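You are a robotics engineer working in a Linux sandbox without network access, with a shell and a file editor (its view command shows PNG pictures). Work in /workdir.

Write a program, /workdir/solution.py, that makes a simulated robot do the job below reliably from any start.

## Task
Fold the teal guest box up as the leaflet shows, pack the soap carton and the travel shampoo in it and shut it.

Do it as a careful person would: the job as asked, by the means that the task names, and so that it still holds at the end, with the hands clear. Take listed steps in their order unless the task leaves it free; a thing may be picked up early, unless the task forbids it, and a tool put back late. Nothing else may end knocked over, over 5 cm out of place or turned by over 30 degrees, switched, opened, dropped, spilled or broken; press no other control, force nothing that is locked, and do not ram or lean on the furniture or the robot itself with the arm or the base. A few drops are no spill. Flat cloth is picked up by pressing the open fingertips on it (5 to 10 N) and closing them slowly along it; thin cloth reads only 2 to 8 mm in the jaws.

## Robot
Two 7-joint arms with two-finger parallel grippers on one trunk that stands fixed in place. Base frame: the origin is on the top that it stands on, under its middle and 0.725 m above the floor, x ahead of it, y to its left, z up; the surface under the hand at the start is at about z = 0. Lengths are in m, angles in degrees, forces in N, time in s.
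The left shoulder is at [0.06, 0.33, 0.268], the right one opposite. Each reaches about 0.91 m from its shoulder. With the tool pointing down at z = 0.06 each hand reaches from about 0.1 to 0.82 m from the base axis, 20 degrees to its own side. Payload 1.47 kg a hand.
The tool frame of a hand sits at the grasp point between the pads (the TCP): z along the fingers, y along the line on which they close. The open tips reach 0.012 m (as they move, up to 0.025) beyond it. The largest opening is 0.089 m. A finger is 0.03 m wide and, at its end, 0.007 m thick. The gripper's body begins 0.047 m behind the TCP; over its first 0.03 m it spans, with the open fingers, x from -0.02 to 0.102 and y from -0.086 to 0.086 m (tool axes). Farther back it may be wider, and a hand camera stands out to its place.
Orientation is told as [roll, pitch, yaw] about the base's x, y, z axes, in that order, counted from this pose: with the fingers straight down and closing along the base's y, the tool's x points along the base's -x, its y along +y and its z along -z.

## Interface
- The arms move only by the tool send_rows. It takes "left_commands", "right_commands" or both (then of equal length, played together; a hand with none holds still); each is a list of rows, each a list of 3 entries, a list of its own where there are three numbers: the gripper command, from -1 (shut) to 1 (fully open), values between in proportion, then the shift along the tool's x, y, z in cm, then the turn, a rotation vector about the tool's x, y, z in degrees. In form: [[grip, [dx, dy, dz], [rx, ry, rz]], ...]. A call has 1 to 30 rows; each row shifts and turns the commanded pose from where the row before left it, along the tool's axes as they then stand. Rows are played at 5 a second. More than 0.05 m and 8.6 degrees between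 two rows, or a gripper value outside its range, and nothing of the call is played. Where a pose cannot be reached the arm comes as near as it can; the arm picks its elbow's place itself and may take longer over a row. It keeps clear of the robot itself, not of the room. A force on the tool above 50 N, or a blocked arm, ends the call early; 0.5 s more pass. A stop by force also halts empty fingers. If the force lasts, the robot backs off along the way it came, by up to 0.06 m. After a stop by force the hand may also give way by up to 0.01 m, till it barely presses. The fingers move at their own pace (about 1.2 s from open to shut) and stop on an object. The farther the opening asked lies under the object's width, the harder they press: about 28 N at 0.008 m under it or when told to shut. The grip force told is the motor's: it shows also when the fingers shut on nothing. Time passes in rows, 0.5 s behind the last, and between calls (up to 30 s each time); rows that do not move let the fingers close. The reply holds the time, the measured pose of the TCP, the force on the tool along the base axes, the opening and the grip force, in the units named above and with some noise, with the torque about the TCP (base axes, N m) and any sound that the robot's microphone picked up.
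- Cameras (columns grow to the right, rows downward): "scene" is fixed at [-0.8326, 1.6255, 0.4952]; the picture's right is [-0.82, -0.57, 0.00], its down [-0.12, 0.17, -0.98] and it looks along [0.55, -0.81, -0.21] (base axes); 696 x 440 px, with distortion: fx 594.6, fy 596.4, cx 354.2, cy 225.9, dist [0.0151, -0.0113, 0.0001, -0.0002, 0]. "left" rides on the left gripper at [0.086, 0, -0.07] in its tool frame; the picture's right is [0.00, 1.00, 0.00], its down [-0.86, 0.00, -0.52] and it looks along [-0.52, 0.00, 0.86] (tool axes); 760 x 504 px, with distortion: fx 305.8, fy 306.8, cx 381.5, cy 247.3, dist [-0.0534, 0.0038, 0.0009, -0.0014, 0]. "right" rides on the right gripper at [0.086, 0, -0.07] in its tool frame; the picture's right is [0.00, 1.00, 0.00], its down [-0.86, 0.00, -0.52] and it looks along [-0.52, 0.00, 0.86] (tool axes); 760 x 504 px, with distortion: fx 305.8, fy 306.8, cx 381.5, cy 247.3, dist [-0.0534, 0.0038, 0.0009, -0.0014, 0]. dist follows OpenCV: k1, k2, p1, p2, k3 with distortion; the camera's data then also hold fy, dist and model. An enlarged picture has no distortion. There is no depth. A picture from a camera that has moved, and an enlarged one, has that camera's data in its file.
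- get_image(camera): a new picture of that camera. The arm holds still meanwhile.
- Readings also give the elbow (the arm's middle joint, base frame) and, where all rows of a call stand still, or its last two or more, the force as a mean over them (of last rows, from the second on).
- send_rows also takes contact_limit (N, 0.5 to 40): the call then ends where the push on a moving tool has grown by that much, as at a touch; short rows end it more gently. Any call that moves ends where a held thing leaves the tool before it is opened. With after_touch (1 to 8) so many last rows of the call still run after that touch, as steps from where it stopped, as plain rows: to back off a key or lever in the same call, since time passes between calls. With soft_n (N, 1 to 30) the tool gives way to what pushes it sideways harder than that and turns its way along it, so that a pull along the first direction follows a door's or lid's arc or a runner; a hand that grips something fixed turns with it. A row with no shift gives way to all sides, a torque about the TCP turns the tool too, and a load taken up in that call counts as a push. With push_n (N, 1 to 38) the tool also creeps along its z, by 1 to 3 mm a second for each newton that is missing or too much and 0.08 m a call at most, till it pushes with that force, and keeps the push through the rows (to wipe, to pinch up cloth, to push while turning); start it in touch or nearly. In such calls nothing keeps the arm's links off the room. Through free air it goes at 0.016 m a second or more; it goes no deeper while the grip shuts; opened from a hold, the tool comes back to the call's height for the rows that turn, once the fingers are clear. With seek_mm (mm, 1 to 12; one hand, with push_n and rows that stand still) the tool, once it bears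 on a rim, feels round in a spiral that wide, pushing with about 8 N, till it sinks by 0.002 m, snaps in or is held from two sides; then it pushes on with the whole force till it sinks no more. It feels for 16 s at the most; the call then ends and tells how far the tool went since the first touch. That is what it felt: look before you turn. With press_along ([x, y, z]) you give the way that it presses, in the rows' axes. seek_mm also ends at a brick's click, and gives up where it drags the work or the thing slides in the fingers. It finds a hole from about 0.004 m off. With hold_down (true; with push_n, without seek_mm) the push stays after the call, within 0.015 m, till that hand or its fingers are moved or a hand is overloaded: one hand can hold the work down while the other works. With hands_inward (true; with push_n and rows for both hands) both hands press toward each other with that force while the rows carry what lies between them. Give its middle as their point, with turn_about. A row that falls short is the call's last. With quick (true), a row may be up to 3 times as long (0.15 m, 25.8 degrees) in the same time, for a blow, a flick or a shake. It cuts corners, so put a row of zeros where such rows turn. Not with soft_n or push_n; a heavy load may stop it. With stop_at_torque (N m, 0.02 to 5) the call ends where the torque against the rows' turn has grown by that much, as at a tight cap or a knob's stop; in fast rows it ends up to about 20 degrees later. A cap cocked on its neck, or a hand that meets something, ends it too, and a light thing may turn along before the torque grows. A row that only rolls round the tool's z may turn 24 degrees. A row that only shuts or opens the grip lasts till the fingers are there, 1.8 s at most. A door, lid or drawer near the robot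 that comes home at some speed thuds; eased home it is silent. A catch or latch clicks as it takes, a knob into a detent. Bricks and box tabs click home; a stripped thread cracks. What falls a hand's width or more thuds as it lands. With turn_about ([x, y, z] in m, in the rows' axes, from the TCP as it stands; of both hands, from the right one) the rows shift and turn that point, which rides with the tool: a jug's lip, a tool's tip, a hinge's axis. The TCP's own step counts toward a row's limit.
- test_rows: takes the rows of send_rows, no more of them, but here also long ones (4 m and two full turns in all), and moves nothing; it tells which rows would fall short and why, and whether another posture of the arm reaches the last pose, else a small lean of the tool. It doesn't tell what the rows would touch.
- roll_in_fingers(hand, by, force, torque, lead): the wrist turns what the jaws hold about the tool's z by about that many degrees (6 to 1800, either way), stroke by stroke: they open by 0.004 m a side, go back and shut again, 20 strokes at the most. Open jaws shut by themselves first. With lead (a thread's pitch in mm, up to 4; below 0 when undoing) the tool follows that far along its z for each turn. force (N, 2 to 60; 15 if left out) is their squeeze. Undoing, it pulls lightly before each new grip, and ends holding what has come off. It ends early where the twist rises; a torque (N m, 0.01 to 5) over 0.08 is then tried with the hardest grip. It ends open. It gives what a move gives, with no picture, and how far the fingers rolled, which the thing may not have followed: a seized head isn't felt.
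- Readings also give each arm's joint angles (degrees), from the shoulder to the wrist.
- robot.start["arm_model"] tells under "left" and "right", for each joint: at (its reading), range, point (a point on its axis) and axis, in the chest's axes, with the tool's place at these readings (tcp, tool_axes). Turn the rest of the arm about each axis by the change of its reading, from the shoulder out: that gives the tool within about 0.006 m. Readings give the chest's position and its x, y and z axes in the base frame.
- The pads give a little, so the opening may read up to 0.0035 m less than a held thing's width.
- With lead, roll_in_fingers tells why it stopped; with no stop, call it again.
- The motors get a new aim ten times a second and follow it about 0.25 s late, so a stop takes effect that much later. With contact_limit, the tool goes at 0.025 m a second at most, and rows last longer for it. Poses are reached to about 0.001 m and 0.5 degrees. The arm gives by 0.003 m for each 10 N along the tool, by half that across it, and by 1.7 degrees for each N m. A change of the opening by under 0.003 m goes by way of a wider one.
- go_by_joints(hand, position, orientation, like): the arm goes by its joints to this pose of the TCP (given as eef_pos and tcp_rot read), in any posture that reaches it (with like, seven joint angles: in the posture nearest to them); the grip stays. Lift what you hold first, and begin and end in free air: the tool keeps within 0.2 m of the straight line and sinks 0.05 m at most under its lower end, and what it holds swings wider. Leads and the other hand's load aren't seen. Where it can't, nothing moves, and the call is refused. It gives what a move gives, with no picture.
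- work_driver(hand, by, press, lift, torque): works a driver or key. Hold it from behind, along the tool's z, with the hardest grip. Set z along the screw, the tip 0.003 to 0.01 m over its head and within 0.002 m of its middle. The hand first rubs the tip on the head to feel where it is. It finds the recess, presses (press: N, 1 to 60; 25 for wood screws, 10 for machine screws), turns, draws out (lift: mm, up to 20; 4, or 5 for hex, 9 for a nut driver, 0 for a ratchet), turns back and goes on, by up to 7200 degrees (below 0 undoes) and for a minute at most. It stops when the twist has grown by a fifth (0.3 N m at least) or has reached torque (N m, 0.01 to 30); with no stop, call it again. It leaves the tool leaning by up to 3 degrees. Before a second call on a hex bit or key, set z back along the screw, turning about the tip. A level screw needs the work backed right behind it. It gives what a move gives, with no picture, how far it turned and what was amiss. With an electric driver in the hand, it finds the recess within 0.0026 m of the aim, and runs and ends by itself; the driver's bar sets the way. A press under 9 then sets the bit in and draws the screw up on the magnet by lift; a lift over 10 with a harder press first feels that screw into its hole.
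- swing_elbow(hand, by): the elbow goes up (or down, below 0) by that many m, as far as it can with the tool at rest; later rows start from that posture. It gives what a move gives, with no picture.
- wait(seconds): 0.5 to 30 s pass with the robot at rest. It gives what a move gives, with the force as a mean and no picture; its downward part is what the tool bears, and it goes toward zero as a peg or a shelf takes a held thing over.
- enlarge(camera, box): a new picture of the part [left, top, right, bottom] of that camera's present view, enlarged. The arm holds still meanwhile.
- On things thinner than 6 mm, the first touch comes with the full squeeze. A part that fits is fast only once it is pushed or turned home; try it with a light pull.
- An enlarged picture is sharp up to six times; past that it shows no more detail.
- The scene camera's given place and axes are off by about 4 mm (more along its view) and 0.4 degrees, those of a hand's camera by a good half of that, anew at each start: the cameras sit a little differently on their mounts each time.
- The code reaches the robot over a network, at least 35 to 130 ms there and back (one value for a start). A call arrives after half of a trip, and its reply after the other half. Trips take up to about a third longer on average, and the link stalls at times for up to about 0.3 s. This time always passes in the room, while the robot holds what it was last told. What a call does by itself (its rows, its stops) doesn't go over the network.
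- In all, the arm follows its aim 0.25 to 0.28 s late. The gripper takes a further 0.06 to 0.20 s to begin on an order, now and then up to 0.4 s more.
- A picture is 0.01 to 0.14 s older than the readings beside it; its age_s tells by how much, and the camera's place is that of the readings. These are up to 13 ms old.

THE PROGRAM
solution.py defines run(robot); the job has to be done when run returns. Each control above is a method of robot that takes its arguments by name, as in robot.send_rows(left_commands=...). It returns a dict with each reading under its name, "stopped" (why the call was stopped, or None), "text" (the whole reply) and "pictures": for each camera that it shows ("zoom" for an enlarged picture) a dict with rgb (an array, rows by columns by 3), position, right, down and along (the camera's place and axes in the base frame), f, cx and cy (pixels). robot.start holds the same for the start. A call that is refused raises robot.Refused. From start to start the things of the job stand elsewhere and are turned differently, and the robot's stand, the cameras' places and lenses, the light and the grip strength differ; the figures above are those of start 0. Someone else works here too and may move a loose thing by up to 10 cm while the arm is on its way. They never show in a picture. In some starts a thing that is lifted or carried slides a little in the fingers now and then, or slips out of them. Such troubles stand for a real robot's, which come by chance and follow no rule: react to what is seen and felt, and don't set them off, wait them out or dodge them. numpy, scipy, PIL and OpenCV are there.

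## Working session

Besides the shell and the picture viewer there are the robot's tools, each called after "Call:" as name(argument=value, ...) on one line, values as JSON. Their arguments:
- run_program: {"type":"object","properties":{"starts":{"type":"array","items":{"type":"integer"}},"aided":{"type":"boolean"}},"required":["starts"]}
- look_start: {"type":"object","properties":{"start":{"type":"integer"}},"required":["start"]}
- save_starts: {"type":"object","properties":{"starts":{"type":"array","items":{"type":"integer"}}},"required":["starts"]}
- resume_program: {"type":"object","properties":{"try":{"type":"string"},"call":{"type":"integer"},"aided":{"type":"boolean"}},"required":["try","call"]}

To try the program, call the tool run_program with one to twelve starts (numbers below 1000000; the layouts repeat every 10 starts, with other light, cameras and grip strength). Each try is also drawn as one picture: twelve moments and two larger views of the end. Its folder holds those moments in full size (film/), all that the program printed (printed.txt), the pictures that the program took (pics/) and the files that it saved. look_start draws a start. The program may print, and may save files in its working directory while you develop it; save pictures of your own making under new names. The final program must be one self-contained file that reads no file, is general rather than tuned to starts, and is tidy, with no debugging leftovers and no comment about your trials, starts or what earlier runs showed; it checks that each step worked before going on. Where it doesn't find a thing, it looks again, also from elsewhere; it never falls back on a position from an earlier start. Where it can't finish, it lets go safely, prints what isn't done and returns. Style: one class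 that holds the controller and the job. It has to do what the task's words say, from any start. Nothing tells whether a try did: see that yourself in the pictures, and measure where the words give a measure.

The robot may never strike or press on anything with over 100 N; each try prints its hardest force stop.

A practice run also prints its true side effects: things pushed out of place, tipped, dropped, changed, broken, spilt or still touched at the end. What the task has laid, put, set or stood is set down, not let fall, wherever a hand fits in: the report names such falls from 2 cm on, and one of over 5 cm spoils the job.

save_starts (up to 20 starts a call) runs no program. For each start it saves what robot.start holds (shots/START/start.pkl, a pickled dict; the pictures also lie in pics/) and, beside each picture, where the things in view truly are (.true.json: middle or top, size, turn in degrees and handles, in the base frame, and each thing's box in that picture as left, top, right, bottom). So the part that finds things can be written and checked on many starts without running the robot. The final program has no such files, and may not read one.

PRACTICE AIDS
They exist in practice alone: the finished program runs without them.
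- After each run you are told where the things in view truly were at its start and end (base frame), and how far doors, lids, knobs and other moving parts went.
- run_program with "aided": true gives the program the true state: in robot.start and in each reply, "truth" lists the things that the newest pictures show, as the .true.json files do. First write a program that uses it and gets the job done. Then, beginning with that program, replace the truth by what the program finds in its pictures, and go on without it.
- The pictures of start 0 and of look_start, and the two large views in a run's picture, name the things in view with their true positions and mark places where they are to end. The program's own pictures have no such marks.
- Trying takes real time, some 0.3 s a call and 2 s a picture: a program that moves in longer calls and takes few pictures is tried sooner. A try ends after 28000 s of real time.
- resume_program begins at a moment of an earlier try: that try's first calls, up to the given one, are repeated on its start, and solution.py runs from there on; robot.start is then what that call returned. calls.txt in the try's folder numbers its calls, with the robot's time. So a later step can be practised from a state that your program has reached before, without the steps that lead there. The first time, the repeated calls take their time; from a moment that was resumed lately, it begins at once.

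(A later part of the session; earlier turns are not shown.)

```bash
cd /workdir/dev; cat src/40_flat.py
```

```text
    # ------------------------------------------------------------------ creasing the flat blank

    def drag(self, shift):
        """One stroke with open fingertips pressed on the blank, which follows them only part of the way."""
        spots, plans = self.flat_spots(), []
        for share in (1.0, 0.7, 0.4):
            stroke = share * unit(shift) * min(np.linalg.norm(shift) / DRAG_FOLLOWS, 0.17)
            for hand in HANDS:
                axes = tool(SIDE[hand] * Y + X)
                stays_on = np.all([self.on_flat_card(spots + slip * stroke + across * axes[:, 1])
                                   for slip in (0, 1 - DRAG_FOLLOWS) for across in (-0.04, 0.04)], axis=0)
                ease = np.minimum(self.ease(hand, spots), self.ease(hand, spots + stroke))
                off_middle = np.linalg.norm(spots - self.at(0, 50), axis=1)
                merit = np.minimum(ease, 0.01) + 0.02 * share - 0.03 * off_middle + stays_on
                plans.append((merit.max(), hand, Pose(spots[merit.argmax()] + Z * 0.01, axes, OPEN), stroke))
        _, hand, start, stroke = max(plans, key=lambda plan: plan[0])
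        self.make_room(hand, start.tip, start.tip + stroke)
        self.travel(hand, lifted(start, 0.09), 0.08, then=[start, start._replace(tip=start.tip + stroke)])
        self.check_box(hand)
        self.move(hand, start)
        self.touch_down(hand)
        self.move(hand, self.shifted(hand, -Z * 0.005), self.shifted(hand, stroke - Z * 0.005), speed=0.025)
        self.centre = self.centre + DRAG_FOLLOWS * stroke
        self.rise(hand, 0.1)
        self.confirm(hand)

    def crease(self, name):
        """A point under the crease of a flap that lies on the table, the way out, and the flap's length."""
        panel = BLANK[name]
        out = self.axes @ panel.out
        beside_notch = (-20 if out[1] > 0 else 20) * (name == "front")
        return (self.at(panel.crease[0] + beside_notch, panel.crease[1]), out,
                np.max((panel.outline - panel.crease) @ panel.out) / 1000)

    def levering_spots(self, name):
        """The hand that levers a flap up, where it starts, and the spots in line where the other may hold."""
        crease, out, length = self.crease(name)
        hand = "left" if out[1] > 0 else "right"
        behind = [0.205] if kind(name) == "inner" else [0.15, 0.11, 0.07]
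        return hand, crease + out * (length + FINGER / 2 + 0.006), crease - np.outer(behind, out)

    def first_handle(self):
        """The flap that is easiest to raise as a handle, and the shift of the blank that this needs, if any."""
        steps = np.arange(-0.4, 0.401, 0.01)
        shifts = np.array([(x, y, 0.0) for x in steps for y in steps])
        lengths, plans = np.linalg.norm(shifts, axis=1), []
        front = self.centre[0] + (self.corners() @ self.axes.T)[:, 0].max()
        for name in ("front", ("back ear", 1), ("back ear", -1)):
            if name == "front" and abs(wrap(heading(self.axes[:, 0]) - 90)) > 75:
                continue
            hand, start, held = self.levering_spots(name)
            ease = np.minimum.reduce([self.ease(hand, start + shifts), self.ease(hand, self.crease(name)[0] + shifts),
                                      self.ease(OTHER[hand], held[-1] + shifts),
                                      max(FRONT_LIMIT, front) - front - shifts[:, 0] + 0.01])
            merit = np.minimum(ease, 0.02) - 0.06 * lengths + 0.02 * (name == "front")
            near_enough = ease[lengths.argmin()] > min(ease[merit.argmax()] - 0.015, -0.003)
            plans.append((merit.max(), name, None if near_enough else shifts[merit.argmax()]))
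        return max(plans, key=lambda plan: plan[0])[1:]

    def holding_spot(self, name):
        hand, _, held = self.levering_spots(name)
        held = held[self.on_flat_card(held)]
        return held[np.minimum(self.ease(OTHER[hand], held), 0.0).argmax()]

    def pin_for(self, name):
        holder, spot = OTHER[self.levering_spots(name)[0]], self.holding_spot(name)
        if self.holder != holder or np.linalg.norm(self.aim[holder].tip - spot) > 0.01:
            self.hold_down(holder, spot, tool(X if kind(name) == "inner" else SIDE[holder] * Y))

    def pusher_poses(self, name, places):
        """The pushing hand with its fingertips' inner edge at each (reach from the crease, height)."""
        crease, out, _ = self.crease(name)
        hand, start, _ = self.levering_spots(name)
        along = np.cross(Z, out)
        away = along * np.sign(np.dot(along, start - self.shoulder(hand)))
        upright = turn(np.cross(Z, away), np.clip(-400 * self.ease(hand, start), 0, 12)) @ tool(out)
        holder, poses = np.dot(crease - self.holding_spot(name), out), []
        for reach, height in places:
            most = 28 if reach >= 0 else min(28, max(0, heading([-reach, height]) - 4))
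            axes = turn(along, np.clip((0.13 - holder - reach - FINGER / 2) / 0.0017, 0, most)) @ upright
            poses.append(Pose(crease + out * reach + Z * height + axes[:, 0] * FINGER / 2, axes, 0.0))
        return poses

    def pushing_path(self, name, angle):
        """Where the pusher starts, and its way under a lifted flap and over with it to `angle`."""
        length = self.crease(name)[2]
        radius, half = length - 0.02, CARD / 2000
        angles = np.linspace(90, angle, 2 + int((angle - 90) / 10))
        poses = self.pusher_poses(name, [(length + 0.006, 0.006), (length * cosd(35), 0.012),
                                         (length * cosd(62), length * sind(62) - 0.009)]
                                  + [(radius * cosd(a) + half * sind(a), radius * sind(a) + half * (1 - cosd(a)))
                                     for a in angles])
        if name == "front":
            aside = SIDE[self.levering_spots(name)[0]] * 0.098 * self.axes[:, 0]
            poses[4:] = [pose._replace(tip=pose.tip + aside) for pose in poses[4:]]
        return poses[0], poses[1:]

    def lever(self, hand, name):
        """Presses the fingertips against a flat flap's cut edge and swings it up by friction."""
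        _, out, length = self.crease(name)
        self.touch_down(hand, floor=-0.002)
        if self.press_against(hand, -out, 0.022):
            radius = length - PRELOAD
            arc = self.pusher_poses(name, [(radius * cosd(a), radius * sind(a)) for a in np.r_[0:20:1.5, 20:65:3]])
            offset = self.aim[hand].tip - arc[0].tip
            self.play({hand: [pose._replace(tip=pose.tip + offset) for pose in arc[1:]]})
            self.move(hand, *self.pusher_poses(name, [(length * 0.8, length), (length + 0.01, length * 0.7)]), speed=0.1)
        self.rise(hand, 0.03)

    def fold_flap(self, name, angle):
        """Shut fingers lift a flap off the table, get under it and push it over; the other hand holds the blank."""
        hand, start, _ = self.levering_spots(name)
        length = self.crease(name)[2]
        outside, over = self.pushing_path(name, angle)
        self.make_room(hand, start)
        self.travel(hand, lifted(outside, 0.07), 0.07, then=[outside, *over])
        self.check_box(hand)
        outside, over = self.pushing_path(name, angle)
        self.pin_for(name)
        self.move(hand, outside)
        if self.folds[name] < 12:
            self.lever(hand, name)
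            self.move(hand, outside, speed=0.1)
        if not self.move(hand, *over, over[-1], over[-1], speed=0.05):
            self.peek('pushed', OTHER[hand])  #dbg
            self.move(hand, *over[-2:1:-1], speed=0.08)
        self.move(hand, *self.pusher_poses(name, [(length * 0.8, length * 0.8)]), lifted(outside, 0.07), speed=0.12)
        self.true_up(hand)
        self.folds[name] = springs_back_to(name, angle)
        if name == "front":
            self.folds.update({("front ear", side): -20.0 for side in (1, -1)})
        self.confirm(hand)

    def stays_up(self, name):
        return self.folds[name] >= CREASES[kind(name)].least

    def crease_once(self, name, fold):
        """Creases a flap with `fold(name, angle)`; if it then rests a little too low, the next try goes farther."""
        fold(name, self.crease_angles[name])
        lacking = CREASES[kind(name)].least - self.folds[name]
        if 0 < lacking < 20:
            self.crease_angles[name] = min(self.crease_angles[name] + (lacking + 4) / SPRING, 179)

    def crease_till_it_stays(self, name, fold, x):
        """Creases a flap, with the blank's middle at `x`, till it rests high enough."""
        def step():
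            if self.stands_at(x):
                self.crease_once(name, fold)
            else:
                self.carry("front", x)

        self.repeat(step, lambda: self.stays_up(name), f"the {kind(name)} flap does not stay up", tries=9)

    def pinch(self, hand, pose, then=(), gap=0.05):
        """Comes down along the fingers over a standing flap and shuts on it."""
        above = Pose(pose.tip - pose.axes[:, 2] * 0.06, pose.axes, gap)
        self.travel(hand, above, max(0.08, above.tip[2]), then=[pose, *then])
        self.check_box(hand)
        self.move(hand, pose._replace(gap=gap), speed=0.1)
        self.grip_card(hand)

    def grip_card(self, hand):
        self.set_gap(hand, 0.0)
        if self.width(hand) < 0.0008:
            raise Failed("the fingers missed the card")
        if self.force(hand)[2] > 3:
            self.move(hand, self.shifted(hand, min(self.force(hand)[2] * 0.0003, 0.005) * Z))

    def let_go(self, hand, gap=0.035, flap=None):
        """Opens and draws back. An upright `flap` is first led back towards its resting angle."""
        if flap:
            self.move(hand, self.swung(self.aim[hand], flap, self.resting_lean(flap)), spin=25)
        self.set_gap(hand, gap)
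        self.move(hand, self.shifted(hand, -self.aim[hand].axes[:, 2] * 0.06), speed=0.12)

    def resting_lean(self, name):
        return np.clip(self.folds[name] - 90, -25, 0)

    def carried_poses(self, grasp, centre, yaw):
        """The hand's poses that slide the blank to a new place, keeping it behind the table's front."""
        corners, swing = self.corners(), wrap(yaw - heading(self.axes[:, 0]))
        tip, axes = self.axes.T @ (grasp.tip - self.centre), self.axes.T @ grasp.axes
        options = []
        for by in (swing, swing - 360 * np.sign(swing)):
            end = centre + turn(Z, yaw) @ tip
            poses = []
            for share in np.linspace(0, 1, 3 + int(abs(by) / 10))[1:]:
                frame = turn(Z, yaw - by * (1 - share))
                middle = (1 - share) * self.at(0, 70) + share * (centre + turn(Z, yaw) @ Y * 0.07)
                place = middle + frame @ (tip - Y * 0.07)
                place[0] -= max(0.0, place[0] + ((corners - tip) @ frame.T)[:, 0].max() - FRONT_LIMIT) * (share < 1)
                poses.append(Pose(place + Z * 0.001, frame @ axes, 0.0))
            options.append(poses[:-1] + [poses[-1]._replace(tip=end + Z * 0.001)])
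        return options

    def handle_grasps(self, name):
        if name == "front":
            places, along = [self.at(u, -HALF_V, 29) for u in (-55, 0, 55)], self.axes[:, 0]
        else:
            places, along = [self.at(name[1] * 88.5, 85, 25)], self.axes[:, 1]
        return [(hand, Pose(place, tool(camera), 0.0)) for hand in HANDS for place in places for camera in (along, -along)]

    def carry(self, name, x):
        """Takes a raised flap in the fingers and slides the blank by it to `x`, the lid towards the robot."""
        centre, plans = np.array([x, self.work_y, 0.0]), []
        for hand in HANDS:
            self.rise(hand, 0.08)
        for hand, grasp in self.handle_grasps(name):
            for poses in self.carried_poses(grasp, centre, 90):
                poses = [self.swung(grasp, name, self.resting_lean(name)), grasp] + poses
                merit = self.ease(hand, [pose.tip for pose in poses]).min()
                if merit > -0.05 and len(poses) < 26:
                    merit = min(merit, -self.best_posture(hand, poses)[0])
                else:
                    merit -= 1
                plans.append((min(merit, 0.01) - 0.0003 * len(poses), hand, poses))
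        merit, hand, poses = max(plans, key=lambda plan: plan[0])
        self.log('   <carry', hand, merit, len(poses))  #dbg
        self.make_room(hand, *[pose.tip for pose in poses])
        self.pinch(hand, poses[0], poses[1:], gap=0.06)
        raised = self.aim[hand].tip[2] - poses[0].tip[2]
        self.move(hand, *[lifted(pose, raised) for pose in poses[1:]], lifted(poses[-1], raised - 0.001), speed=0.08, spin=25)
        self.set_frame(centre, 90)
        self.let_go(hand, 0.05, name if name == "front" else None)
        self.confirm(hand)

    def stands_at(self, x, within=0.012):
        return (np.linalg.norm(self.centre[:2] - [x, self.work_y]) < within
                and abs(wrap(heading(self.axes[:, 0]) - 90)) < 300 * within)

    def raise_a_handle(self):
        """One step towards a creased front wall: drag the blank, raise a flap, or turn the blank by one."""
        for ear in (("back ear", 1), ("back ear", -1)):
            if self.folds[ear] > 40 and self.folds["front"] < 12 and not self.stands_at(FLAT_WORK, 0.025):
                return self.carry(ear, FLAT_WORK)
        name, shift = self.first_handle()
        if shift is not None and not self.stands_at(FLAT_WORK, 0.025):
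            return self.drag(shift)
        if name == "front" or self.stands_at(FLAT_WORK, 0.025):
            return self.crease_once("front", self.fold_flap)
        self.fold_flap(name, 108)

    def crease_front_wall(self):
        self.repeat(self.raise_a_handle, lambda: self.stays_up("front"), "the front wall could not be raised", tries=16)

    def bring_to(self, x, within=0.012):
        self.repeat(lambda: self.carry("front", x), lambda: self.stands_at(x, within), "the box could not be slid into place")

    def front_grasp(self, side):
        return Pose(self.at(side * 60, -HALF_V, 29), tool(side * self.axes[:, 0]), 0.0)

    def sweep_front_ear(self, name, angle):
        """One hand holds the front wall upright while the other creases its ear right round against it."""
        side, poses = name[1], []
        hand, holder = HANDS[side < 0], HANDS[side > 0]
        upright, lean = self.front_grasp(-side), self.resting_lean("front")
        self.make_room(holder, upright.tip)
        self.pinch(holder, self.swung(upright, "front", lean), [upright])
        self.move(holder, self.swung(self.aim[holder], "front", -lean), spin=25)
        for reached in np.linspace(min(self.folds[name], 70) - 15, angle, 16):
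            along, normal = np.array([cosd(reached), sind(reached)]), np.array([sind(reached), -cosd(reached)])
            u, v = np.array([88.5, -HALF_V]) + 27 * along + stand_off(normal) * normal
            poses.append(Pose(self.at(side * u, v, 20), tool(side * self.axes[:, 0]), 0.0))
        back = [pose for pose in poses[-2::-1] if np.dot(pose.tip - self.at(side * 112, 0), side * self.axes[:, 0]) < 0]
        back.append(Pose(self.at(side * 128, -38, 20), poses[0].axes, 0.0))
        self.travel(hand, poses[0], 0.08, then=poses + back)
        self.move(hand, *poses[1:], speed=0.06)
        self.peek('swept', hand)  #dbg
        self.move(hand, *back, speed=0.06)
        self.rise(hand, 0.08)
        self.folds[name] = springs_back_to(name, angle)
        if self.folds["front ear", -side] > 60:
            self.move(holder, self.shifted(holder, X * (BOX_WORK - self.centre[0])), speed=0.06)
            self.centre = np.r_[BOX_WORK, self.centre[1:]]
        self.let_go(holder, 0.04, "front")
        self.confirm(holder)

    def crease_front_ears(self):
        for side in (1, -1):
            self.crease_till_it_stays(("front ear", side), self.sweep_front_ear, FRONT_WORK)

    def inner_grasp(self, side, reach, outer, height, tilt=0.0, gap=0.0):
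        """A pose along a standing inner wall, `height` above the point `reach` up the outer wall at the angle `outer`."""
        axes = turn(self.axes[:, 1], -side * tilt) @ tool(-self.axes[:, 1])
        foot = self.at(side * (HALF_U + reach * cosd(outer)), 0, CARD / 2 + reach * sind(outer))
        return Pose(foot - axes[:, 2] * height / 1000, axes, gap)

    def crease_rim(self, side):
        """Raises a side flap, clamps its inner wall and the narrow rim together, and bends them down at the rim."""
        hand, top, loose = HANDS[side < 0], 89, 0.008
        start = self.folds["outer", side] * (self.folds["outer", side] > 8)
        taking = [(63, start, 14, 0, OPEN), (63, start, 14, 0, 0.04), (63, start, 14)]
        raising = [(62.7, outer, np.interp(outer, [5, 60], [14, 10.5])) for outer in np.linspace(start + 5, top, 12)]
        clamping = [(62.7, top, 10.5, 0, loose)] * 2 + [(WALL, top, -4, 0, loose)] * 2 + [(WALL, top, -4)] * 4
        bending = [(WALL, top + (5 - top) * share, 5.5 * share - 4, 15 * share) for share in np.linspace(0, 1, 13)]
        leaving = [(WALL, 14, 1.5, 7), (WALL, 24, 1.5)] + [(WALL, 24, 1.5, 0, 0.05)] * 2 + [(WALL, 24, 80, 0, 0.05)]
        taking, raising, clamping, bending, leaving = ([self.inner_grasp(side, *station) for station in stations]
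                                                       for stations in (taking, raising, clamping, bending, leaving))
        taking[0] = taking[0]._replace(tip=taking[0].tip + side * self.axes[:, 0] * 0.012 * cosd(self.side_angle(side)))
        if self.locked:
            self.press_rim(self.locked[0])
        else:
            self.pin_for(("inner", side))
        self.travel(hand, taking[0], taking[0].tip[2] + 0.075, then=raising + bending)
        self.move(hand, *taking[1:], speed=0.05)
        self.grip_card(hand)
        self.move(hand, *raising, speed=0.04)
        self.peek('raised', hand)  #dbg
        if self.move(hand, *clamping, speed=0.03) or self.width(hand) > 0.005:
            self.set_gap(hand, 0.04)
            raise Failed("the fingers caught on the rim")
        self.peek('clamped', hand)  #dbg
        self.move(hand, *bending[1:], bending[-1], speed=0.03, spin=20)
        self.peek('bent', hand)  #dbg
        self.move(hand, *leaving, speed=0.06)
        self.folds.update({("outer", side): 25.0, ("rim", side): 48.0, ("inner", side): 17.0})
        self.confirm(hand)

    def side_angle(self, side):
        """The inner wall's angle to the table."""
        return sum(self.folds[part, side] for part in ("outer", "rim", "inner"))

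    def crease_side_flaps(self):
        for side in (1, -1):
            for flap in ("back ear", "inner"):
                self.crease_till_it_stays((flap, side), self.fold_flap, BOX_WORK)
            self.repeat(lambda: self.crease_rim(side), lambda: self.folds["outer", side] > 15 and self.side_angle(side) > 74,
                        "a side wall's rim could not be creased")
```

```bash
cd /workdir/dev; cat src/50_walls.py src/70_lid.py; cat e.py ed.py build.py lg.sh
```

```text
    # ------------------------------------------------------------------ setting up the walls

    def ear_grasp(self, side, wall, lean, camera):
        """A pinch on a back ear with the back wall at the angle `wall` and the hand leaning forward."""
        tip = self.on_panel(("back ear", side), [side * 114.5, 85.3, CARD / 2], folds={"back": wall, ("back ear", side): 90}).tip
        return Pose(tip, turn(self.axes[:, 0], lean) @ tool(camera * self.axes[:, 1]), 0.0)

    def raise_back(self, side):
        """Swings the back wall up by its ears, hand over hand. The hand opposite `side` keeps hold."""
        first, second = HANDS[side < 0], HANDS[side > 0]
        start = np.clip(self.folds["back"], 0, 40)
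        lower = [self.ear_grasp(side, wall, wall - 5, 1) for wall in np.linspace(start, 45, 10)]
        upper = [self.ear_grasp(-side, wall, wall - 63, -1) for wall in np.linspace(45, 90, 10)]
        self.make_room(first, self.at(0, 0))
        self.pinch(first, lower[0], lower, gap=0.035)
        self.move(first, *lower[1:], spin=20)
        self.folds.update(back=45.0, lid=-50.0)
        self.pinch(second, upper[0], upper, gap=0.035)
        self.let_go(first)
        self.rise(first, 0.12)
        self.move(second, *upper[1:], spin=20)
        self.folds.update(back=89.0, lid=-40.0)

    def straddle(self, side, outer, lean, gap):
        """A pose over a side wall, given the outer fingertip's place (u, z) and the lean outward."""
        half = 500 * gap
        tip = self.at(side * (outer[0] - half * cosd(lean)), 0, outer[1] + half * sind(lean))
        return Pose(tip, turn(self.axes[:, 1], side * lean) @ tool(-self.axes[:, 1]), gap)

    def side_grasp(self, side, gap):
        """Low over a finished side wall."""
        return self.straddle(side, (HALF_U - 2.35, 12), 0, 0.0)._replace(gap=gap)

    def roll_side(self, side):
        """One finger raises the outer wall; the other rolls the inner wall over and strokes it down into its slots."""
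        hand, lean, raising = HANDS[side < 0], 52, []
        for angle in np.linspace(self.folds["outer", side] - 3, 89, 14):
            slope, below = max(angle, 90 - lean), np.interp(angle, [25, 60], [6, 10])
            u = HALF_U + WALL * cosd(angle) - below * cosd(slope) + 1.2
            z = WALL * sind(angle) - below * sind(slope)
            raising.append(self.straddle(side, (u, max(z, 8)), lean, OPEN))
        beside = raising[0]._replace(tip=raising[0].tip + side * self.axes[:, 0] * 0.016)
        closing = [self.straddle(side, (92.5, z), tilt, gap) for z, tilt, gap in (
            (49, 46, 0.048), (49, 22, 0.044), (43, 0, 0.039), (32, 0, 0.026), (22, 0, 0.02), (12, 0, 0.02))
            for _ in range(3)]
        self.travel(hand, beside, beside.tip[2] + 0.08, then=raising + closing)
        self.peek('beside', hand)  #dbg
        self.move(hand, *raising, *closing[:3], speed=0.04, spin=20)
        self.peek('outer up', hand)  #dbg
        if self.move(hand, *closing[3:], speed=0.03, spin=20, contact_limit=25):
            return self.let_go(hand, 0.06)
        loose, tight = self.side_grasp(side, 0.012), self.side_grasp(side, 0.0055)
        self.move(hand, *[loose] * 3, *[tight] * 4, speed=0.03)
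        self.centre = self.centre + self.axes[:, 0] * (self.axes[:, 0] @ (self.measured(hand).tip - tight.tip))
        self.peek('shut', hand)  #dbg
        self.move(hand, *[loose] * 2, *[lifted(loose, 0.01)] * 2, *[lifted(tight, 0.01)] * 3, speed=0.03)
        self.move(hand, lifted(tight, -0.002), speed=0.012)
        self.peek('pulled', hand)  #dbg
        self.folds.update({(part, side): 90.0 for part in SIDE_WALL})
        self.let_go(hand, 0.03)

    def press_rim(self, side):
        """Open fingers press a side wall's tabs home; they stay there and hold the box."""
        hand = HANDS[side < 0]
        above = Pose(self.at(side * 88, 0, 68), tool(side * self.axes[:, 0]), 0.06)
        self.travel(hand, above, 0.08)
        self.move(hand, *[lifted(above, -0.015)] * 3, speed=0.015)
        self.peek('pressed', hand)  #dbg

    def lock_side(self, side):
        clicks = self.clicks
        self.rolled.add(side)
        self.roll_side(side)
        self.confirm(HANDS[side < 0])
        if self.side_angle(side) < 250:
            raise Failed("a side wall did not roll over")
        self.press_rim(side)
        if self.clicks == clicks:
            raise Failed("the tabs of a side wall did not click home")
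        self.locked.append(side)

    def mend(self, side):
        """After a failed roll: presses a wall home if it stays up, and else creases its rim anew."""
        if self.side_angle(side) > 250:
            self.press_rim(side)
            self.locked.append(side)
        else:
            self.crease_rim(side)
            self.rolled.remove(side)

    def lock_walls(self):
        self.bring_to(BOX_WORK, 0.02)
        for side in self.rolled - set(self.locked):
            self.mend(side)
        if not self.locked:
            self.raise_back(self.roomy_side)
            self.lock_side(self.roomy_side)
            self.let_go(HANDS[self.roomy_side > 0])
        elif len(self.locked) == 1:
            self.press_rim(self.locked[0])
        if len(self.locked) == 1:
            self.lock_side(-self.locked[0])
        self.play({hand: self.line(self.aim[hand], [self.shifted(hand, Z * 0.05)]) for hand in HANDS})
        self.confirm(HANDS[self.roomy_side < 0])

    def set_up_walls(self):
        self.repeat(self.lock_walls, lambda: len(self.locked) == 2, "the side walls do not lock", tries=5)

    # ------------------------------------------------------------------ the lid

    def lid_lean(self):
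        """How far the lid leans forward from upright."""
        return self.folds["back"] + self.folds["lid"] - 90

    def leaning(self, lean, tuck=0.0):
        return {"lid": 90 - self.folds["back"] + lean, "tuck": tuck}

    def tuck_grasp(self, side, lean=HELD, tuck=0.0):
        outward = 10 if self.room[HANDS[side < 0]] > 0.55 else 5
        axes = tool(side * X, -Y * cosd(outward) - side * X * sind(outward))
        return self.on_panel("tuck", [side * 57, 259, CARD / 2], axes, self.leaning(lean, tuck))

    def take_lid(self, side):
        """A finger behind the tuck flap's edge stands the lid up; then the hand pinches the flap."""
        hand, grasp, poses = HANDS[side < 0], self.tuck_grasp(side), []
        for lean in np.linspace(min(self.lid_lean(), -10) - 7, 0, 8):
            gap = np.interp(lean, [-25, 0], [OPEN, 0.03])
            along = side * np.interp(lean, [-40, 0], [0 if self.room[hand] < 0.55 else 45, 45])
            edge = self.on_panel("tuck", [along, 284, 0], folds=self.leaning(lean)).tip
            poses.append(Pose(edge - self.axes[:, 1] * gap / 2 - Z * 0.023, tool(side * self.axes[:, 0]), gap))
        poses.append(grasp._replace(gap=0.02))
        self.make_room(hand, poses[0].tip, grasp.tip)
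        self.travel(hand, poses[0], poses[0].tip[2] + 0.05, then=poses)
        self.move(hand, *poses[1:], speed=0.06)
        self.grip_card(hand)
        self.folds.update(self.leaning(HELD))

    def sweep_wing(self, name, angle):
        """Creases a wing of the held lid right round against it; past square the hand turns with it."""
        side, poses = name[1], []
        hand, hinge = HANDS[side < 0], self.on_panel("lid", [side * 82.5, 192, CARD / 2])
        outward, up, forward = (hinge.axes * [side, 1, 1]).T
        for reached in np.linspace(min(self.folds[name], 70) - 15, angle, 18):
            along = outward * cosd(reached) + forward * sind(reached)
            normal = outward * sind(reached) - forward * cosd(reached)
            away = np.interp(reached, [90, 140], [0, 10])
            axes = tool(outward if reached < 90 else normal, -up * cosd(away) - forward * sind(away))
            poses.append(Pose(hinge.tip + (30 * along + stand_off(normal @ axes[:, :2]) * normal) / 1000, axes, 0.0))
        outside = Pose(hinge.tip + outward * 0.06 + forward * 0.03, poses[0].axes, 0.0)
        self.travel(hand, poses[0], 0.18, then=poses)
        self.move(hand, *poses[1:], speed=0.06, spin=30)
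        self.peek('swept', hand)  #dbg
        back = [pose for pose in poses[-2::-1] if np.dot(pose.axes[:, 0], outward) < 0.999]
        self.move(hand, *back, outside, speed=0.06, spin=30)
        self.rise(hand, 0.18)
        self.folds[name] = springs_back_to(name, angle)
        self.confirm(hand)

    def crease_wing(self, side):
        for _ in range(2):
            if not self.stays_up(("wing", side)):
                self.crease_once(("wing", side), self.sweep_wing)

    def crease_lid_flaps(self):
        side = self.roomy_side
        first, second = HANDS[side < 0], HANDS[side > 0]
        self.bring_to(BOX_WORK, 0.02)
        self.overview(first)
        self.take_lid(side)
        self.crease_wing(-side)
        top, rest, _ = CREASES["tuck"]
        creasing = [self.tuck_grasp(-side, -5 - 43 * share, top * share) for share in np.linspace(0, 1, 12)]
        self.pinch(second, self.tuck_grasp(-side), creasing, gap=0.035)
        self.let_go(first)
        self.crease_wing(side)
        self.move(second, creasing[0], speed=0.06, spin=20)
        self.folds.update(self.leaning(-5))
        front = Pose(self.on_panel("front", [side * 58, -103, CARD / 2]).tip, tool(-side * self.axes[:, 0]), 0.0)
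        centre, yaw = np.array([CLOSING[0], side * CLOSING[1], 0.0]), 90 + side * CLOSING[2]
        turning = self.carried_poses(front, centre, yaw)[0]
        self.pinch(first, front, turning, gap=0.03)
        self.move(second, *creasing[1:], creasing[-1], creasing[-1], speed=0.06, spin=20)
        self.peek('tuck', second); self.peek('tuck', first)  #dbg
        self.move(second, self.tuck_grasp(-side, -30, 75), self.tuck_grasp(-side, -12, rest), speed=0.06, spin=20)
        self.let_go(second, 0.05)
        self.folds.update(self.leaning(-11, rest))
        self.travel(second, Pose(np.array([0.3, -side * 0.22, 0.24]), tool(X), 0.08), 0.24)
        self.move(first, *turning, lifted(turning[-1], -0.001), speed=0.06, spin=25)
        self.set_frame(centre, yaw)
        self.let_go(first, 0.03)
        self.confirm(second)

    def ready_to_shut(self):
        off = wrap(heading(self.axes[:, 0]) - 90 - self.roomy_side * CLOSING[2])
        return abs(off) < 12 and np.linalg.norm(self.centre[:2] - [CLOSING[0], self.roomy_side * CLOSING[1]]) < 0.03

    def prepare_lid(self):
        self.repeat(self.crease_lid_flaps, self.ready_to_shut, "the lid's flaps could not be creased")

    def lid_presser(self, lean):
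        """One fingertip on the lid's back; once the lid is low, the other stands behind the box and backs it."""
        along, back = np.interp(lean, [0, AJAR, 92], [95, 72, 80]), np.interp(lean, [-20, AJAR, 92], [15, 99.3 - AJAR, 8.5])
        axes = turn(self.axes[:, 0], -back) @ tool(self.axes[:, 0] * np.sign(self.axes[0, 0]))
        touch = self.on_panel("lid", [0, 116.3 + along, 0], folds=self.leaning(lean)).tip
        return Pose(touch + axes[:, 1] * np.sign(axes[:, 1] @ self.axes[:, 1]) * 0.04, axes, 0.08)

    def from_the_front(self, point):
        """Open fingers that lean away from the box's front, their near corners either side of `point`."""
        axes = turn(self.axes[:, 0], 28) @ tool(-self.axes[:, 1])
        return Pose(point + axes[:, 0] * FINGER / 2, axes, 0.06)

    def shut_lid(self):
        """One hand lowers the lid; the other keeps the box from sliding and then bends the tuck flap in."""
        pusher, presser = HANDS[self.roomy_side < 0], HANDS[self.roomy_side > 0]
        stop = self.from_the_front(self.on_panel("front", [0, -100, -2.5]).tip)
        aside = self.from_the_front(self.at(0, -105, 42))
        high = self.from_the_front(self.at(0, -105, 135))
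        self.travel(pusher, high, 0.12, then=[aside, stop, aside])
        self.check_box(pusher)
        stop = self.from_the_front(self.on_panel("front", [0, -100, -2.5]).tip)
        self.move(pusher, aside, stop, speed=0.08)
        lowering = [self.lid_presser(lean) for lean in np.linspace(self.lid_lean() - 14, AJAR, 14)]
        self.travel(presser, lowering[0], 0.23, then=lowering + [self.lid_presser(92)])
        self.move(presser, *lowering[1:], speed=0.06, spin=20)
        self.peek('ajar', presser)  #dbg
        self.move(pusher, aside, high, speed=0.08)
        self.folds.update(self.leaning(AJAR, self.folds["tuck"]))
        if not self.look(self.view(pusher)) or self.lid_lean() < AJAR - 8:
            self.move(presser, *lowering[-2::-1], speed=0.06, spin=20)
            raise Failed("the lid's wings do not enter the box")
        bending = [self.from_the_front(self.on_panel("tuck", [0, 274, 0], folds=self.leaning(AJAR, tuck)).tip)
                   for tuck in np.linspace(self.folds["tuck"] - 20, 108, 14)]
        self.move(pusher, *bending, speed=0.04)
        self.peek('bent', presser); self.peek('bent', pusher)  #dbg
        self.move(presser, *[self.lid_presser(lean) for lean in (62, 65, 68)], speed=0.03, spin=15)
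        self.peek('entered', presser)  #dbg
        self.move(pusher, self.shifted(pusher, -self.axes[:, 1] * 0.05 + Z * 0.015), high, speed=0.06)
        self.peek('released', pusher)  #dbg
        self.move(presser, *[self.lid_presser(lean) for lean in (76, 82, 87, 93, 93)], speed=0.025, spin=15)
        self.peek('pressed', pusher)  #dbg
        self.move(presser, self.shifted(presser, self.axes[:, 1] * 0.004 + Z * 0.02), speed=0.03)
        self.rise(presser, 0.16)
        self.folds.update(self.leaning(92, 84))
        self.confirm(pusher)

    def close_box(self):
        self.repeat(self.shut_lid, lambda: self.lid_lean() > 82, "the lid does not stay shut", tries=2)

import os, re, sys, traceback
PEEK = {'clamped', 'bent', 'outer up', 'pulled', 'ajar', 'entered', 'pressed'}
def run(robot):
    j = Job(robot)
    try: j.do()
    except Exception as e:
        j.log(traceback.format_exc()); print('CRASH', j.robot.n, repr(e))
import glob
def find(a):
    fs=[f for f in sorted(glob.glob('/workdir/dev/src/*.py')) if a in open(f).read()]
    assert len(fs)==1,(fs,a[:80]); return fs[0]
def sub(a,b):
    f=find(a); s=open(f).read(); assert s.count(a)==1,(f,s.count(a),a[:80]); open(f,'w').write(s.replace(a,b))
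def between(a,b,new):
    """replace from start of a up to (not including) b; b=None -> end of file"""
    f=find(a); s=open(f).read(); i=s.index(a); j=len(s) if b is None else s.index(b,i+1); open(f,'w').write(s[:i]+new+s[j:])
#!/usr/bin/env python3
"""build.py main.py : dev build;  build.py --final : final build"""
import sys,glob,os
os.chdir('/workdir')
final=sys.argv[1]=='--final'
out=''
for f in sorted(glob.glob('dev/src/[0-8]*.py')): out+=open(f).read()
if final:
    out=''.join(l for l in out.splitlines(True) if not l.rstrip().endswith('#dbg'))
    out=out.rstrip('\n')+'\n\n\ndef run(robot):\n    Job(robot).do()\n'
else:
    out+=open('dev/src/90_dbg.py').read()+'\nFAKE = False\n'+open(sys.argv[1]).read()
open('solution.py','w').write(out); compile(out,'solution.py','exec'); print(len(out.splitlines()),'lines')
#!/bin/bash
# lg.sh RUN FROM TO [grep -v pattern]; env J=1 keeps joints, P=1 keeps p
L=/workdir/runs/$1/log.txt
awk -v a=$2 -v b=$3 '{s=$0; if(s ~ /^ *[\[<][0-9]/){sub(/^ *[\[<]/,"",s); n=s+0} if(n>=a&&n<=b)print}' $L | if [ -z "$P" ]; then sed 's/p=\[[^]]*\] //'; else sed 's/ b=\[[^]]*\]//'; fi | if [ -z "$J" ]; then sed 's/ j=\[[^]]*\]//'; else cat; fi | sed 's/<once//; s/<repeat//; s/<set_up_walls//; s/^\[\([0-9]*\) [0-9]*s\]/\1/; s/  */ /g; s/, /,/g; s/\[ /[/g; s/ \]/]/g' | grep -v "${4:-ZZZ}" | cut -c1-${W:-170}
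```

```bash
cd /workdir; for s in 103 108 117; do echo == $s; grep -n "MISHAP\|DONE\|click" runs/041_start$s/log.txt | cut -c1-60,150-330 | head -30; done
```

```text
== 103
22:   <12> DONE find the box, the soap and the shampoo
52:   <21> MISHAP the right arm did not get where it was sen
123:   <54> DONE clear the work place
208:   <128> DONE crease the front wall
270:   <180> DONE crease the front ears
394:   <289> DONE crease the back ears and the side walls
435:   <325> MISHAP the tabs of a side wall did not click ho
436:[326 532s] set_gap<hands_off<repeat l p=[0.258 0.067 0.0  12  47 140  11  52  36]  heard: click, click
461:   <347> MISHAP the right arm did not get where it was s
487:   <368> MISHAP the right arm did not get where it was s
498:   <377> MISHAP the left arm finds no way
533:   <407> MISHAP the fingers missed the card
== 108
22:   <12> DONE find the box, the soap and the shampoo
51:   <30> MISHAP the left arm did not get where it was sent
95:   <56> DONE clear the work place
181:   <130> DONE crease the front wall
238:   <178> DONE crease the front ears
386:   <310> DONE crease the back ears and the side walls
426:[344 572s] press_rim<lock_side<lock_walls r p=[ 0.288 -013  27 157  10  35 127]  heard: click, click
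442:[359 603s] roll_side<lock_side<lock_walls l p=[0.284 0.0j=[-29  -4  79 156  10  25  41]  heard: click, click
448:   <363> MISHAP the box does not look as it should
471:   <381> MISHAP the fingers missed the card
498:   <402> MISHAP the fingers missed the card
525:   <423> MISHAP the fingers missed the card
552:   <444> MISHAP the fingers missed the card
== 117
17:   <9> DONE find the box, the soap and the shampoo
48:   <24> DONE clear the work place
75:   <47> DONE crease the front wall
131:   <94> DONE crease the front ears
264:   <216> DONE crease the back ears and the side walls
305:   <252> MISHAP the tabs of a side wall did not click ho
332:   <275> MISHAP the fingers missed the card
354:   <293> MISHAP the left arm did not get where it was se
377:   <313> MISHAP the left arm did not get where it was se
400:   <332> MISHAP the left arm did not get where it was se
```

```bash
cd /workdir; sed -n 70,90p dev/src/10_arms.py; cat dev/fake.py | head -150
```

```text
        ends = (np.maximum(low - joints, joints - high) + 4.0) * 0.002
        behind = -0.1 - 0.8 * max(points[3][2] - 0.35, 0.0) - points[3][0]
        line = unit(points[5] - points[1])
        sideways = unit(np.cross(Z, line)) @ unit(np.cross(np.cross(line, points[3] - points[1]), line))
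        swung = 0.3 * (abs(sideways) - sind(MOST_SWING))
        folded = 0.205 - np.linalg.norm((points[6] - points[0])[:2])
        twisted = 0.0003 * (abs(joints[2]) - 90)
        return np.r_[elbow - room, upper_arm - room, behind, swung, [0.11, 0.14, 0.09, 0.09] - from_pole, folded, twisted, ends]

    def solve(self, hand, joints, pose, steps, aside=None):
        """The posture at `pose` that takes the least motion, or has the elbow `aside` m out of the arm's plane."""
        for _ in range(steps):
            tcp, frame, points, axes = self.chain(hand, joints)
            error = np.r_[tcp_of(pose) - tcp, Rotation.from_matrix(pose.axes @ frame.T).as_rotvec()]
            jacobian = np.vstack([np.cross(axes, tcp - points).T, axes.T])
            if aside is not None:
                inward = SIDE[hand] * unit(np.cross(points[5] - points[1], Z))
                error = np.r_[error, aside - inward @ (points[3] - points[1])]
                jacobian = np.vstack([jacobian, np.cross(axes, points[3] - points) @ inward * (np.arange(7) < 3)])
            step = np.degrees(jacobian.T @ np.linalg.solve(jacobian @ jacobian.T + 1e-5 * np.eye(len(error)), error))
            joints = joints + step * min(1.0, 25 / np.abs(step).max(initial=1e-9))
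"""Kinematic stand-in: runs solution.py on predictions only; reports crowding, hand clearance."""
import pickle,sys,types,os,json,glob,time,numpy as np
from scipy.spatial.transform import Rotation as Rot
def truth(start):
    seen={}
    for f in glob.glob(f'/workdir/shots/{start}/pics/*.true.json'):
        d=json.load(open(f))
        for t in d.get('things',d): seen[t['name']]=t
    seen.setdefault('travel shampoo',dict(centre=[0.084,-0.207,0.011],yaw=169.))
    return seen
# hand outline boxes in tool frame from the shut tip: (x0,x1,y,z0,z1)
def hand_points(pose,m):
    g=pose.gap/2; t=m.tcp_of(pose); P=[]
    for x0,x1,y,z0,z1 in ((-15,15,1000*g+12,-17,20),(-15,15,52+760*g,-52,-37),(-21,21,50,-90,-52),(-37,37,45,-150,-90),(75,110,25,-102,-62),(-58,-35,22,-122,-75),(-43,43,43,-290,-150)):
        for x in np.linspace(x0,x1,4):
            for yy in np.linspace(-y,y,6):
                for z in np.linspace(z0,z1,3 if z1-z0<70 else 7):
                    k=min(1,y/np.hypot(x,yy)) if z1<=-90 and x0==-x1 else 1; P.append((x*k,yy*k,z))
    return t+np.array(P)/1000@pose.axes.T
class Fake:
    Refused=type('Refused',(Exception,),{})
    def __init__(s,start,m):
        s.start=pickle.load(open(f'/workdir/shots/{start}/start.pkl','rb')); s.m=m; s.t=0; s.k=None; s.notes={}
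        s.k=m.Job(s); s.q={h:s.k.joints(h) for h in m.HANDS}; s.p={h:s.k.measured(h) for h in m.HANDS}; s.w={h:s.p[h].gap for h in m.HANDS}
    def where(s):
        f=sys._getframe(); n=[]
        while f:
            if f.f_code.co_filename=='solution.py' and f.f_code.co_name not in('play','move','g','run','once','repeat','<lambda>','<listcomp>','crease_till_it_stays','crease_once','step','by_joints','confirm'): n.append(f.f_code.co_name)
            f=f.f_back
        return '<'.join(n[:3])
    def note(s,k,v):
        k=(s.where(),k); s.notes[k]=max(s.notes.get(k,-9),v)
    def check(s,h):
        c=s.k.crowding(h,s.q[h])
        if c.max()>0.008: s.note(f'{h[0]} crowd{c.argmax()}',c.max())
        e=np.linalg.norm(s.k.chain(h,s.q[h])[0]-s.m.tcp_of(s.p[h]))
        if e>0.004: s.note(f'{h[0]} miss',e)
        if np.linalg.norm(s.p['left'].tip-s.p['right'].tip)<0.3:
            from scipy.spatial import cKDTree
            d=cKDTree(hand_points(s.p['left'],s.m)).query(hand_points(s.p['right'],s.m))[0].min()
            if d<0.016: s.note('hands -dist',-d)
    def reply(s,stopped=None):
        r=dict(s.start); r['stopped']=stopped; r['text']='heard: click' if 'press_rim' in s.where() else ''; r['clock']=s.t
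        for h in s.m.HANDS:
            r[h+'_eef_pos']=s.m.tcp_of(s.p[h]); r[h+'_tcp_rot']=Rot.from_matrix(s.p[h].axes@s.m.tool(-s.m.X).T).as_euler('xyz',degrees=True)
            w=s.p[h].gap; r[h+'_gripper_width']=0.002 if w<0.001 else w+0.008 if abs(w-0.042)<1e-6 or abs(w-0.032)<1e-6 else w
            r[h+'_joint angles']=s.q[h]; r[h+'_ft_force']=np.zeros(3)
        if s.where().startswith(('hold_down','press_on')):
            for h in s.m.HANDS: r[h+'_ft_force']=np.array([0,0,16.])
        if 'press_against' in s.where():
            f=sys._getframe()
            while f.f_code.co_name!='press_against': f=f.f_back
            if f.f_locals['gone']>0.006: r[f.f_locals['hand']+'_ft_force']=-7*f.f_locals['direction']
        return r
    def send_rows(s,**kw):
        n=max(len(kw.get(h+'_commands',[])) for h in s.m.HANDS); assert 1<=n<=30
        for i in range(n):
            for h in s.m.HANDS:
                if h+'_commands' in kw:
                    g,d,r=kw[h+'_commands'][i]; assert np.linalg.norm(d)<=5 and np.linalg.norm(r)<=8.6,(d,r,s.where())
                    p=s.p[h]; tcp=s.m.tcp_of(p)+p.axes@np.array(d)/100; ax=p.axes@Rot.from_rotvec(r,degrees=True).as_matrix(); gap=(g+1)/2*s.m.OPEN
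                    s.p[h]=s.m.Pose(tcp+ax[:,2]*s.m.finger_length(gap),ax,gap); s.q[h]=s.k.solve(h,s.q[h],s.p[h],3); s.check(h)
        s.t+=0.2*n+0.65; return s.reply()
    def swing_elbow(s,hand,by):
        s.q[hand]=s.k.best_posture(hand,[s.p[hand],s.m.lifted(s.p[hand],0.1)])[1]; s.t+=2; return s.reply()
    def test_rows(s,**kw): return {'text':'ok'}
    def go_by_joints(s,hand,position,orientation,like):
        ax=Rot.from_euler('xyz',orientation,degrees=True).as_matrix()@s.m.tool(-s.m.X); gap=s.p[hand].gap; z0=s.p[hand].tip[2]
        goal=s.m.Pose(np.array(position)+ax[:,2]*s.m.finger_length(gap),ax,gap); q1=s.k.solve(hand,np.array(like),goal,6); q0=s.q[hand]
        for a in np.linspace(0,1,8)[1:]:
            s.q[hand]=q0+a*(q1-q0); t,f,_,_=s.k.chain(hand,s.q[hand]); s.p[hand]=s.m.Pose(t+f[:,2]*s.m.finger_length(gap),f,gap); s.check(hand)
            dip=min(z0,goal.tip[2])-s.p[hand].tip[2]
            if dip>0.012: s.note(hand[0]+' dip',dip)
        s.p[hand]=goal; s.t+=1+np.abs(q1-q0).max()/50; return s.reply()
def go(start):
    m=types.ModuleType('sol'); exec(compile(open('/workdir/solution.py').read(),'solution.py','exec'),m.__dict__); m.FAKE=True
    T=truth(start); J=m.Job; J.peek=lambda *a:None; J.view=lambda s,h:h; J.slid_in_fingers=lambda *a:0.0
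    bad=[int(x) for x in os.environ.get('BAD','').split()]; count=[0]
    def look(s,v):
        count[0]+=1; s.log('   look',count[0],r.where())
        if count[0] in bad: return False
        s.last_seen=dict(s.folds); return True
    def find_box(s,v):
        if s.centre is None: s.set_frame(T['teal guest box']['centre'],T['teal guest box']['yaw'])
        return True
    def find_item(s,v,k):
        t=T[dict(soap='soap carton',shampoo='travel shampoo')[k]]
        if k not in s.items: s.items[k]=m.Item(np.array(t['centre']),t['yaw'],m.ITEMS[k])
        return True
    J.look,J.find_box,J.find_item=look,find_box,find_item
    os.makedirs(f'/tmp/fake{start}',exist_ok=True); os.chdir(f'/tmp/fake{start}'); open('log.txt','w')
    r=Fake(start,m); j=m.Job(r); j.note=lambda *a:None; j.truth={}; t0=time.process_time()
    out=[]; log=j.log
    def mylog(*a):
        if 'DONE' in str(a[0]): out.append(f'{r.t:.0f}')
        log(*a)
    j.log=mylog
    if os.environ.get('LID'):
        j.survey(); j.unsure=False; j.set_frame((0.29,j.work_y),90); j.folds.update({k:90. for k in j.folds if k!='floor'}); j.folds.update({'front':84.,'back':84.,'lid':-39.,'tuck':0.,('wing',1):0.,('wing',-1):0.}); j.prepare_lid(); j.close_box()
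    else: j.do()
    print(f'== {start} t=',' '.join(out),'calls',j.robot.n,'looks',count[0],f'cpu {time.process_time()-t0:.0f}')
    print('  ',' '.join(l.strip() for l in open('log.txt') if '<carry' in l[:12] or '<pick' in l[:12]), 'drags',sum('touch_down<drag' in l for l in open('log.txt')))
    for (w,k),v in r.notes.items():
        if abs(v)>float(os.environ.get('TH',0.012)) or 'hands' in k: print('    ',w,k,f'{v:.3f}')
if __name__=='__main__':
    for a in sys.argv[1:]: go(int(a))
```

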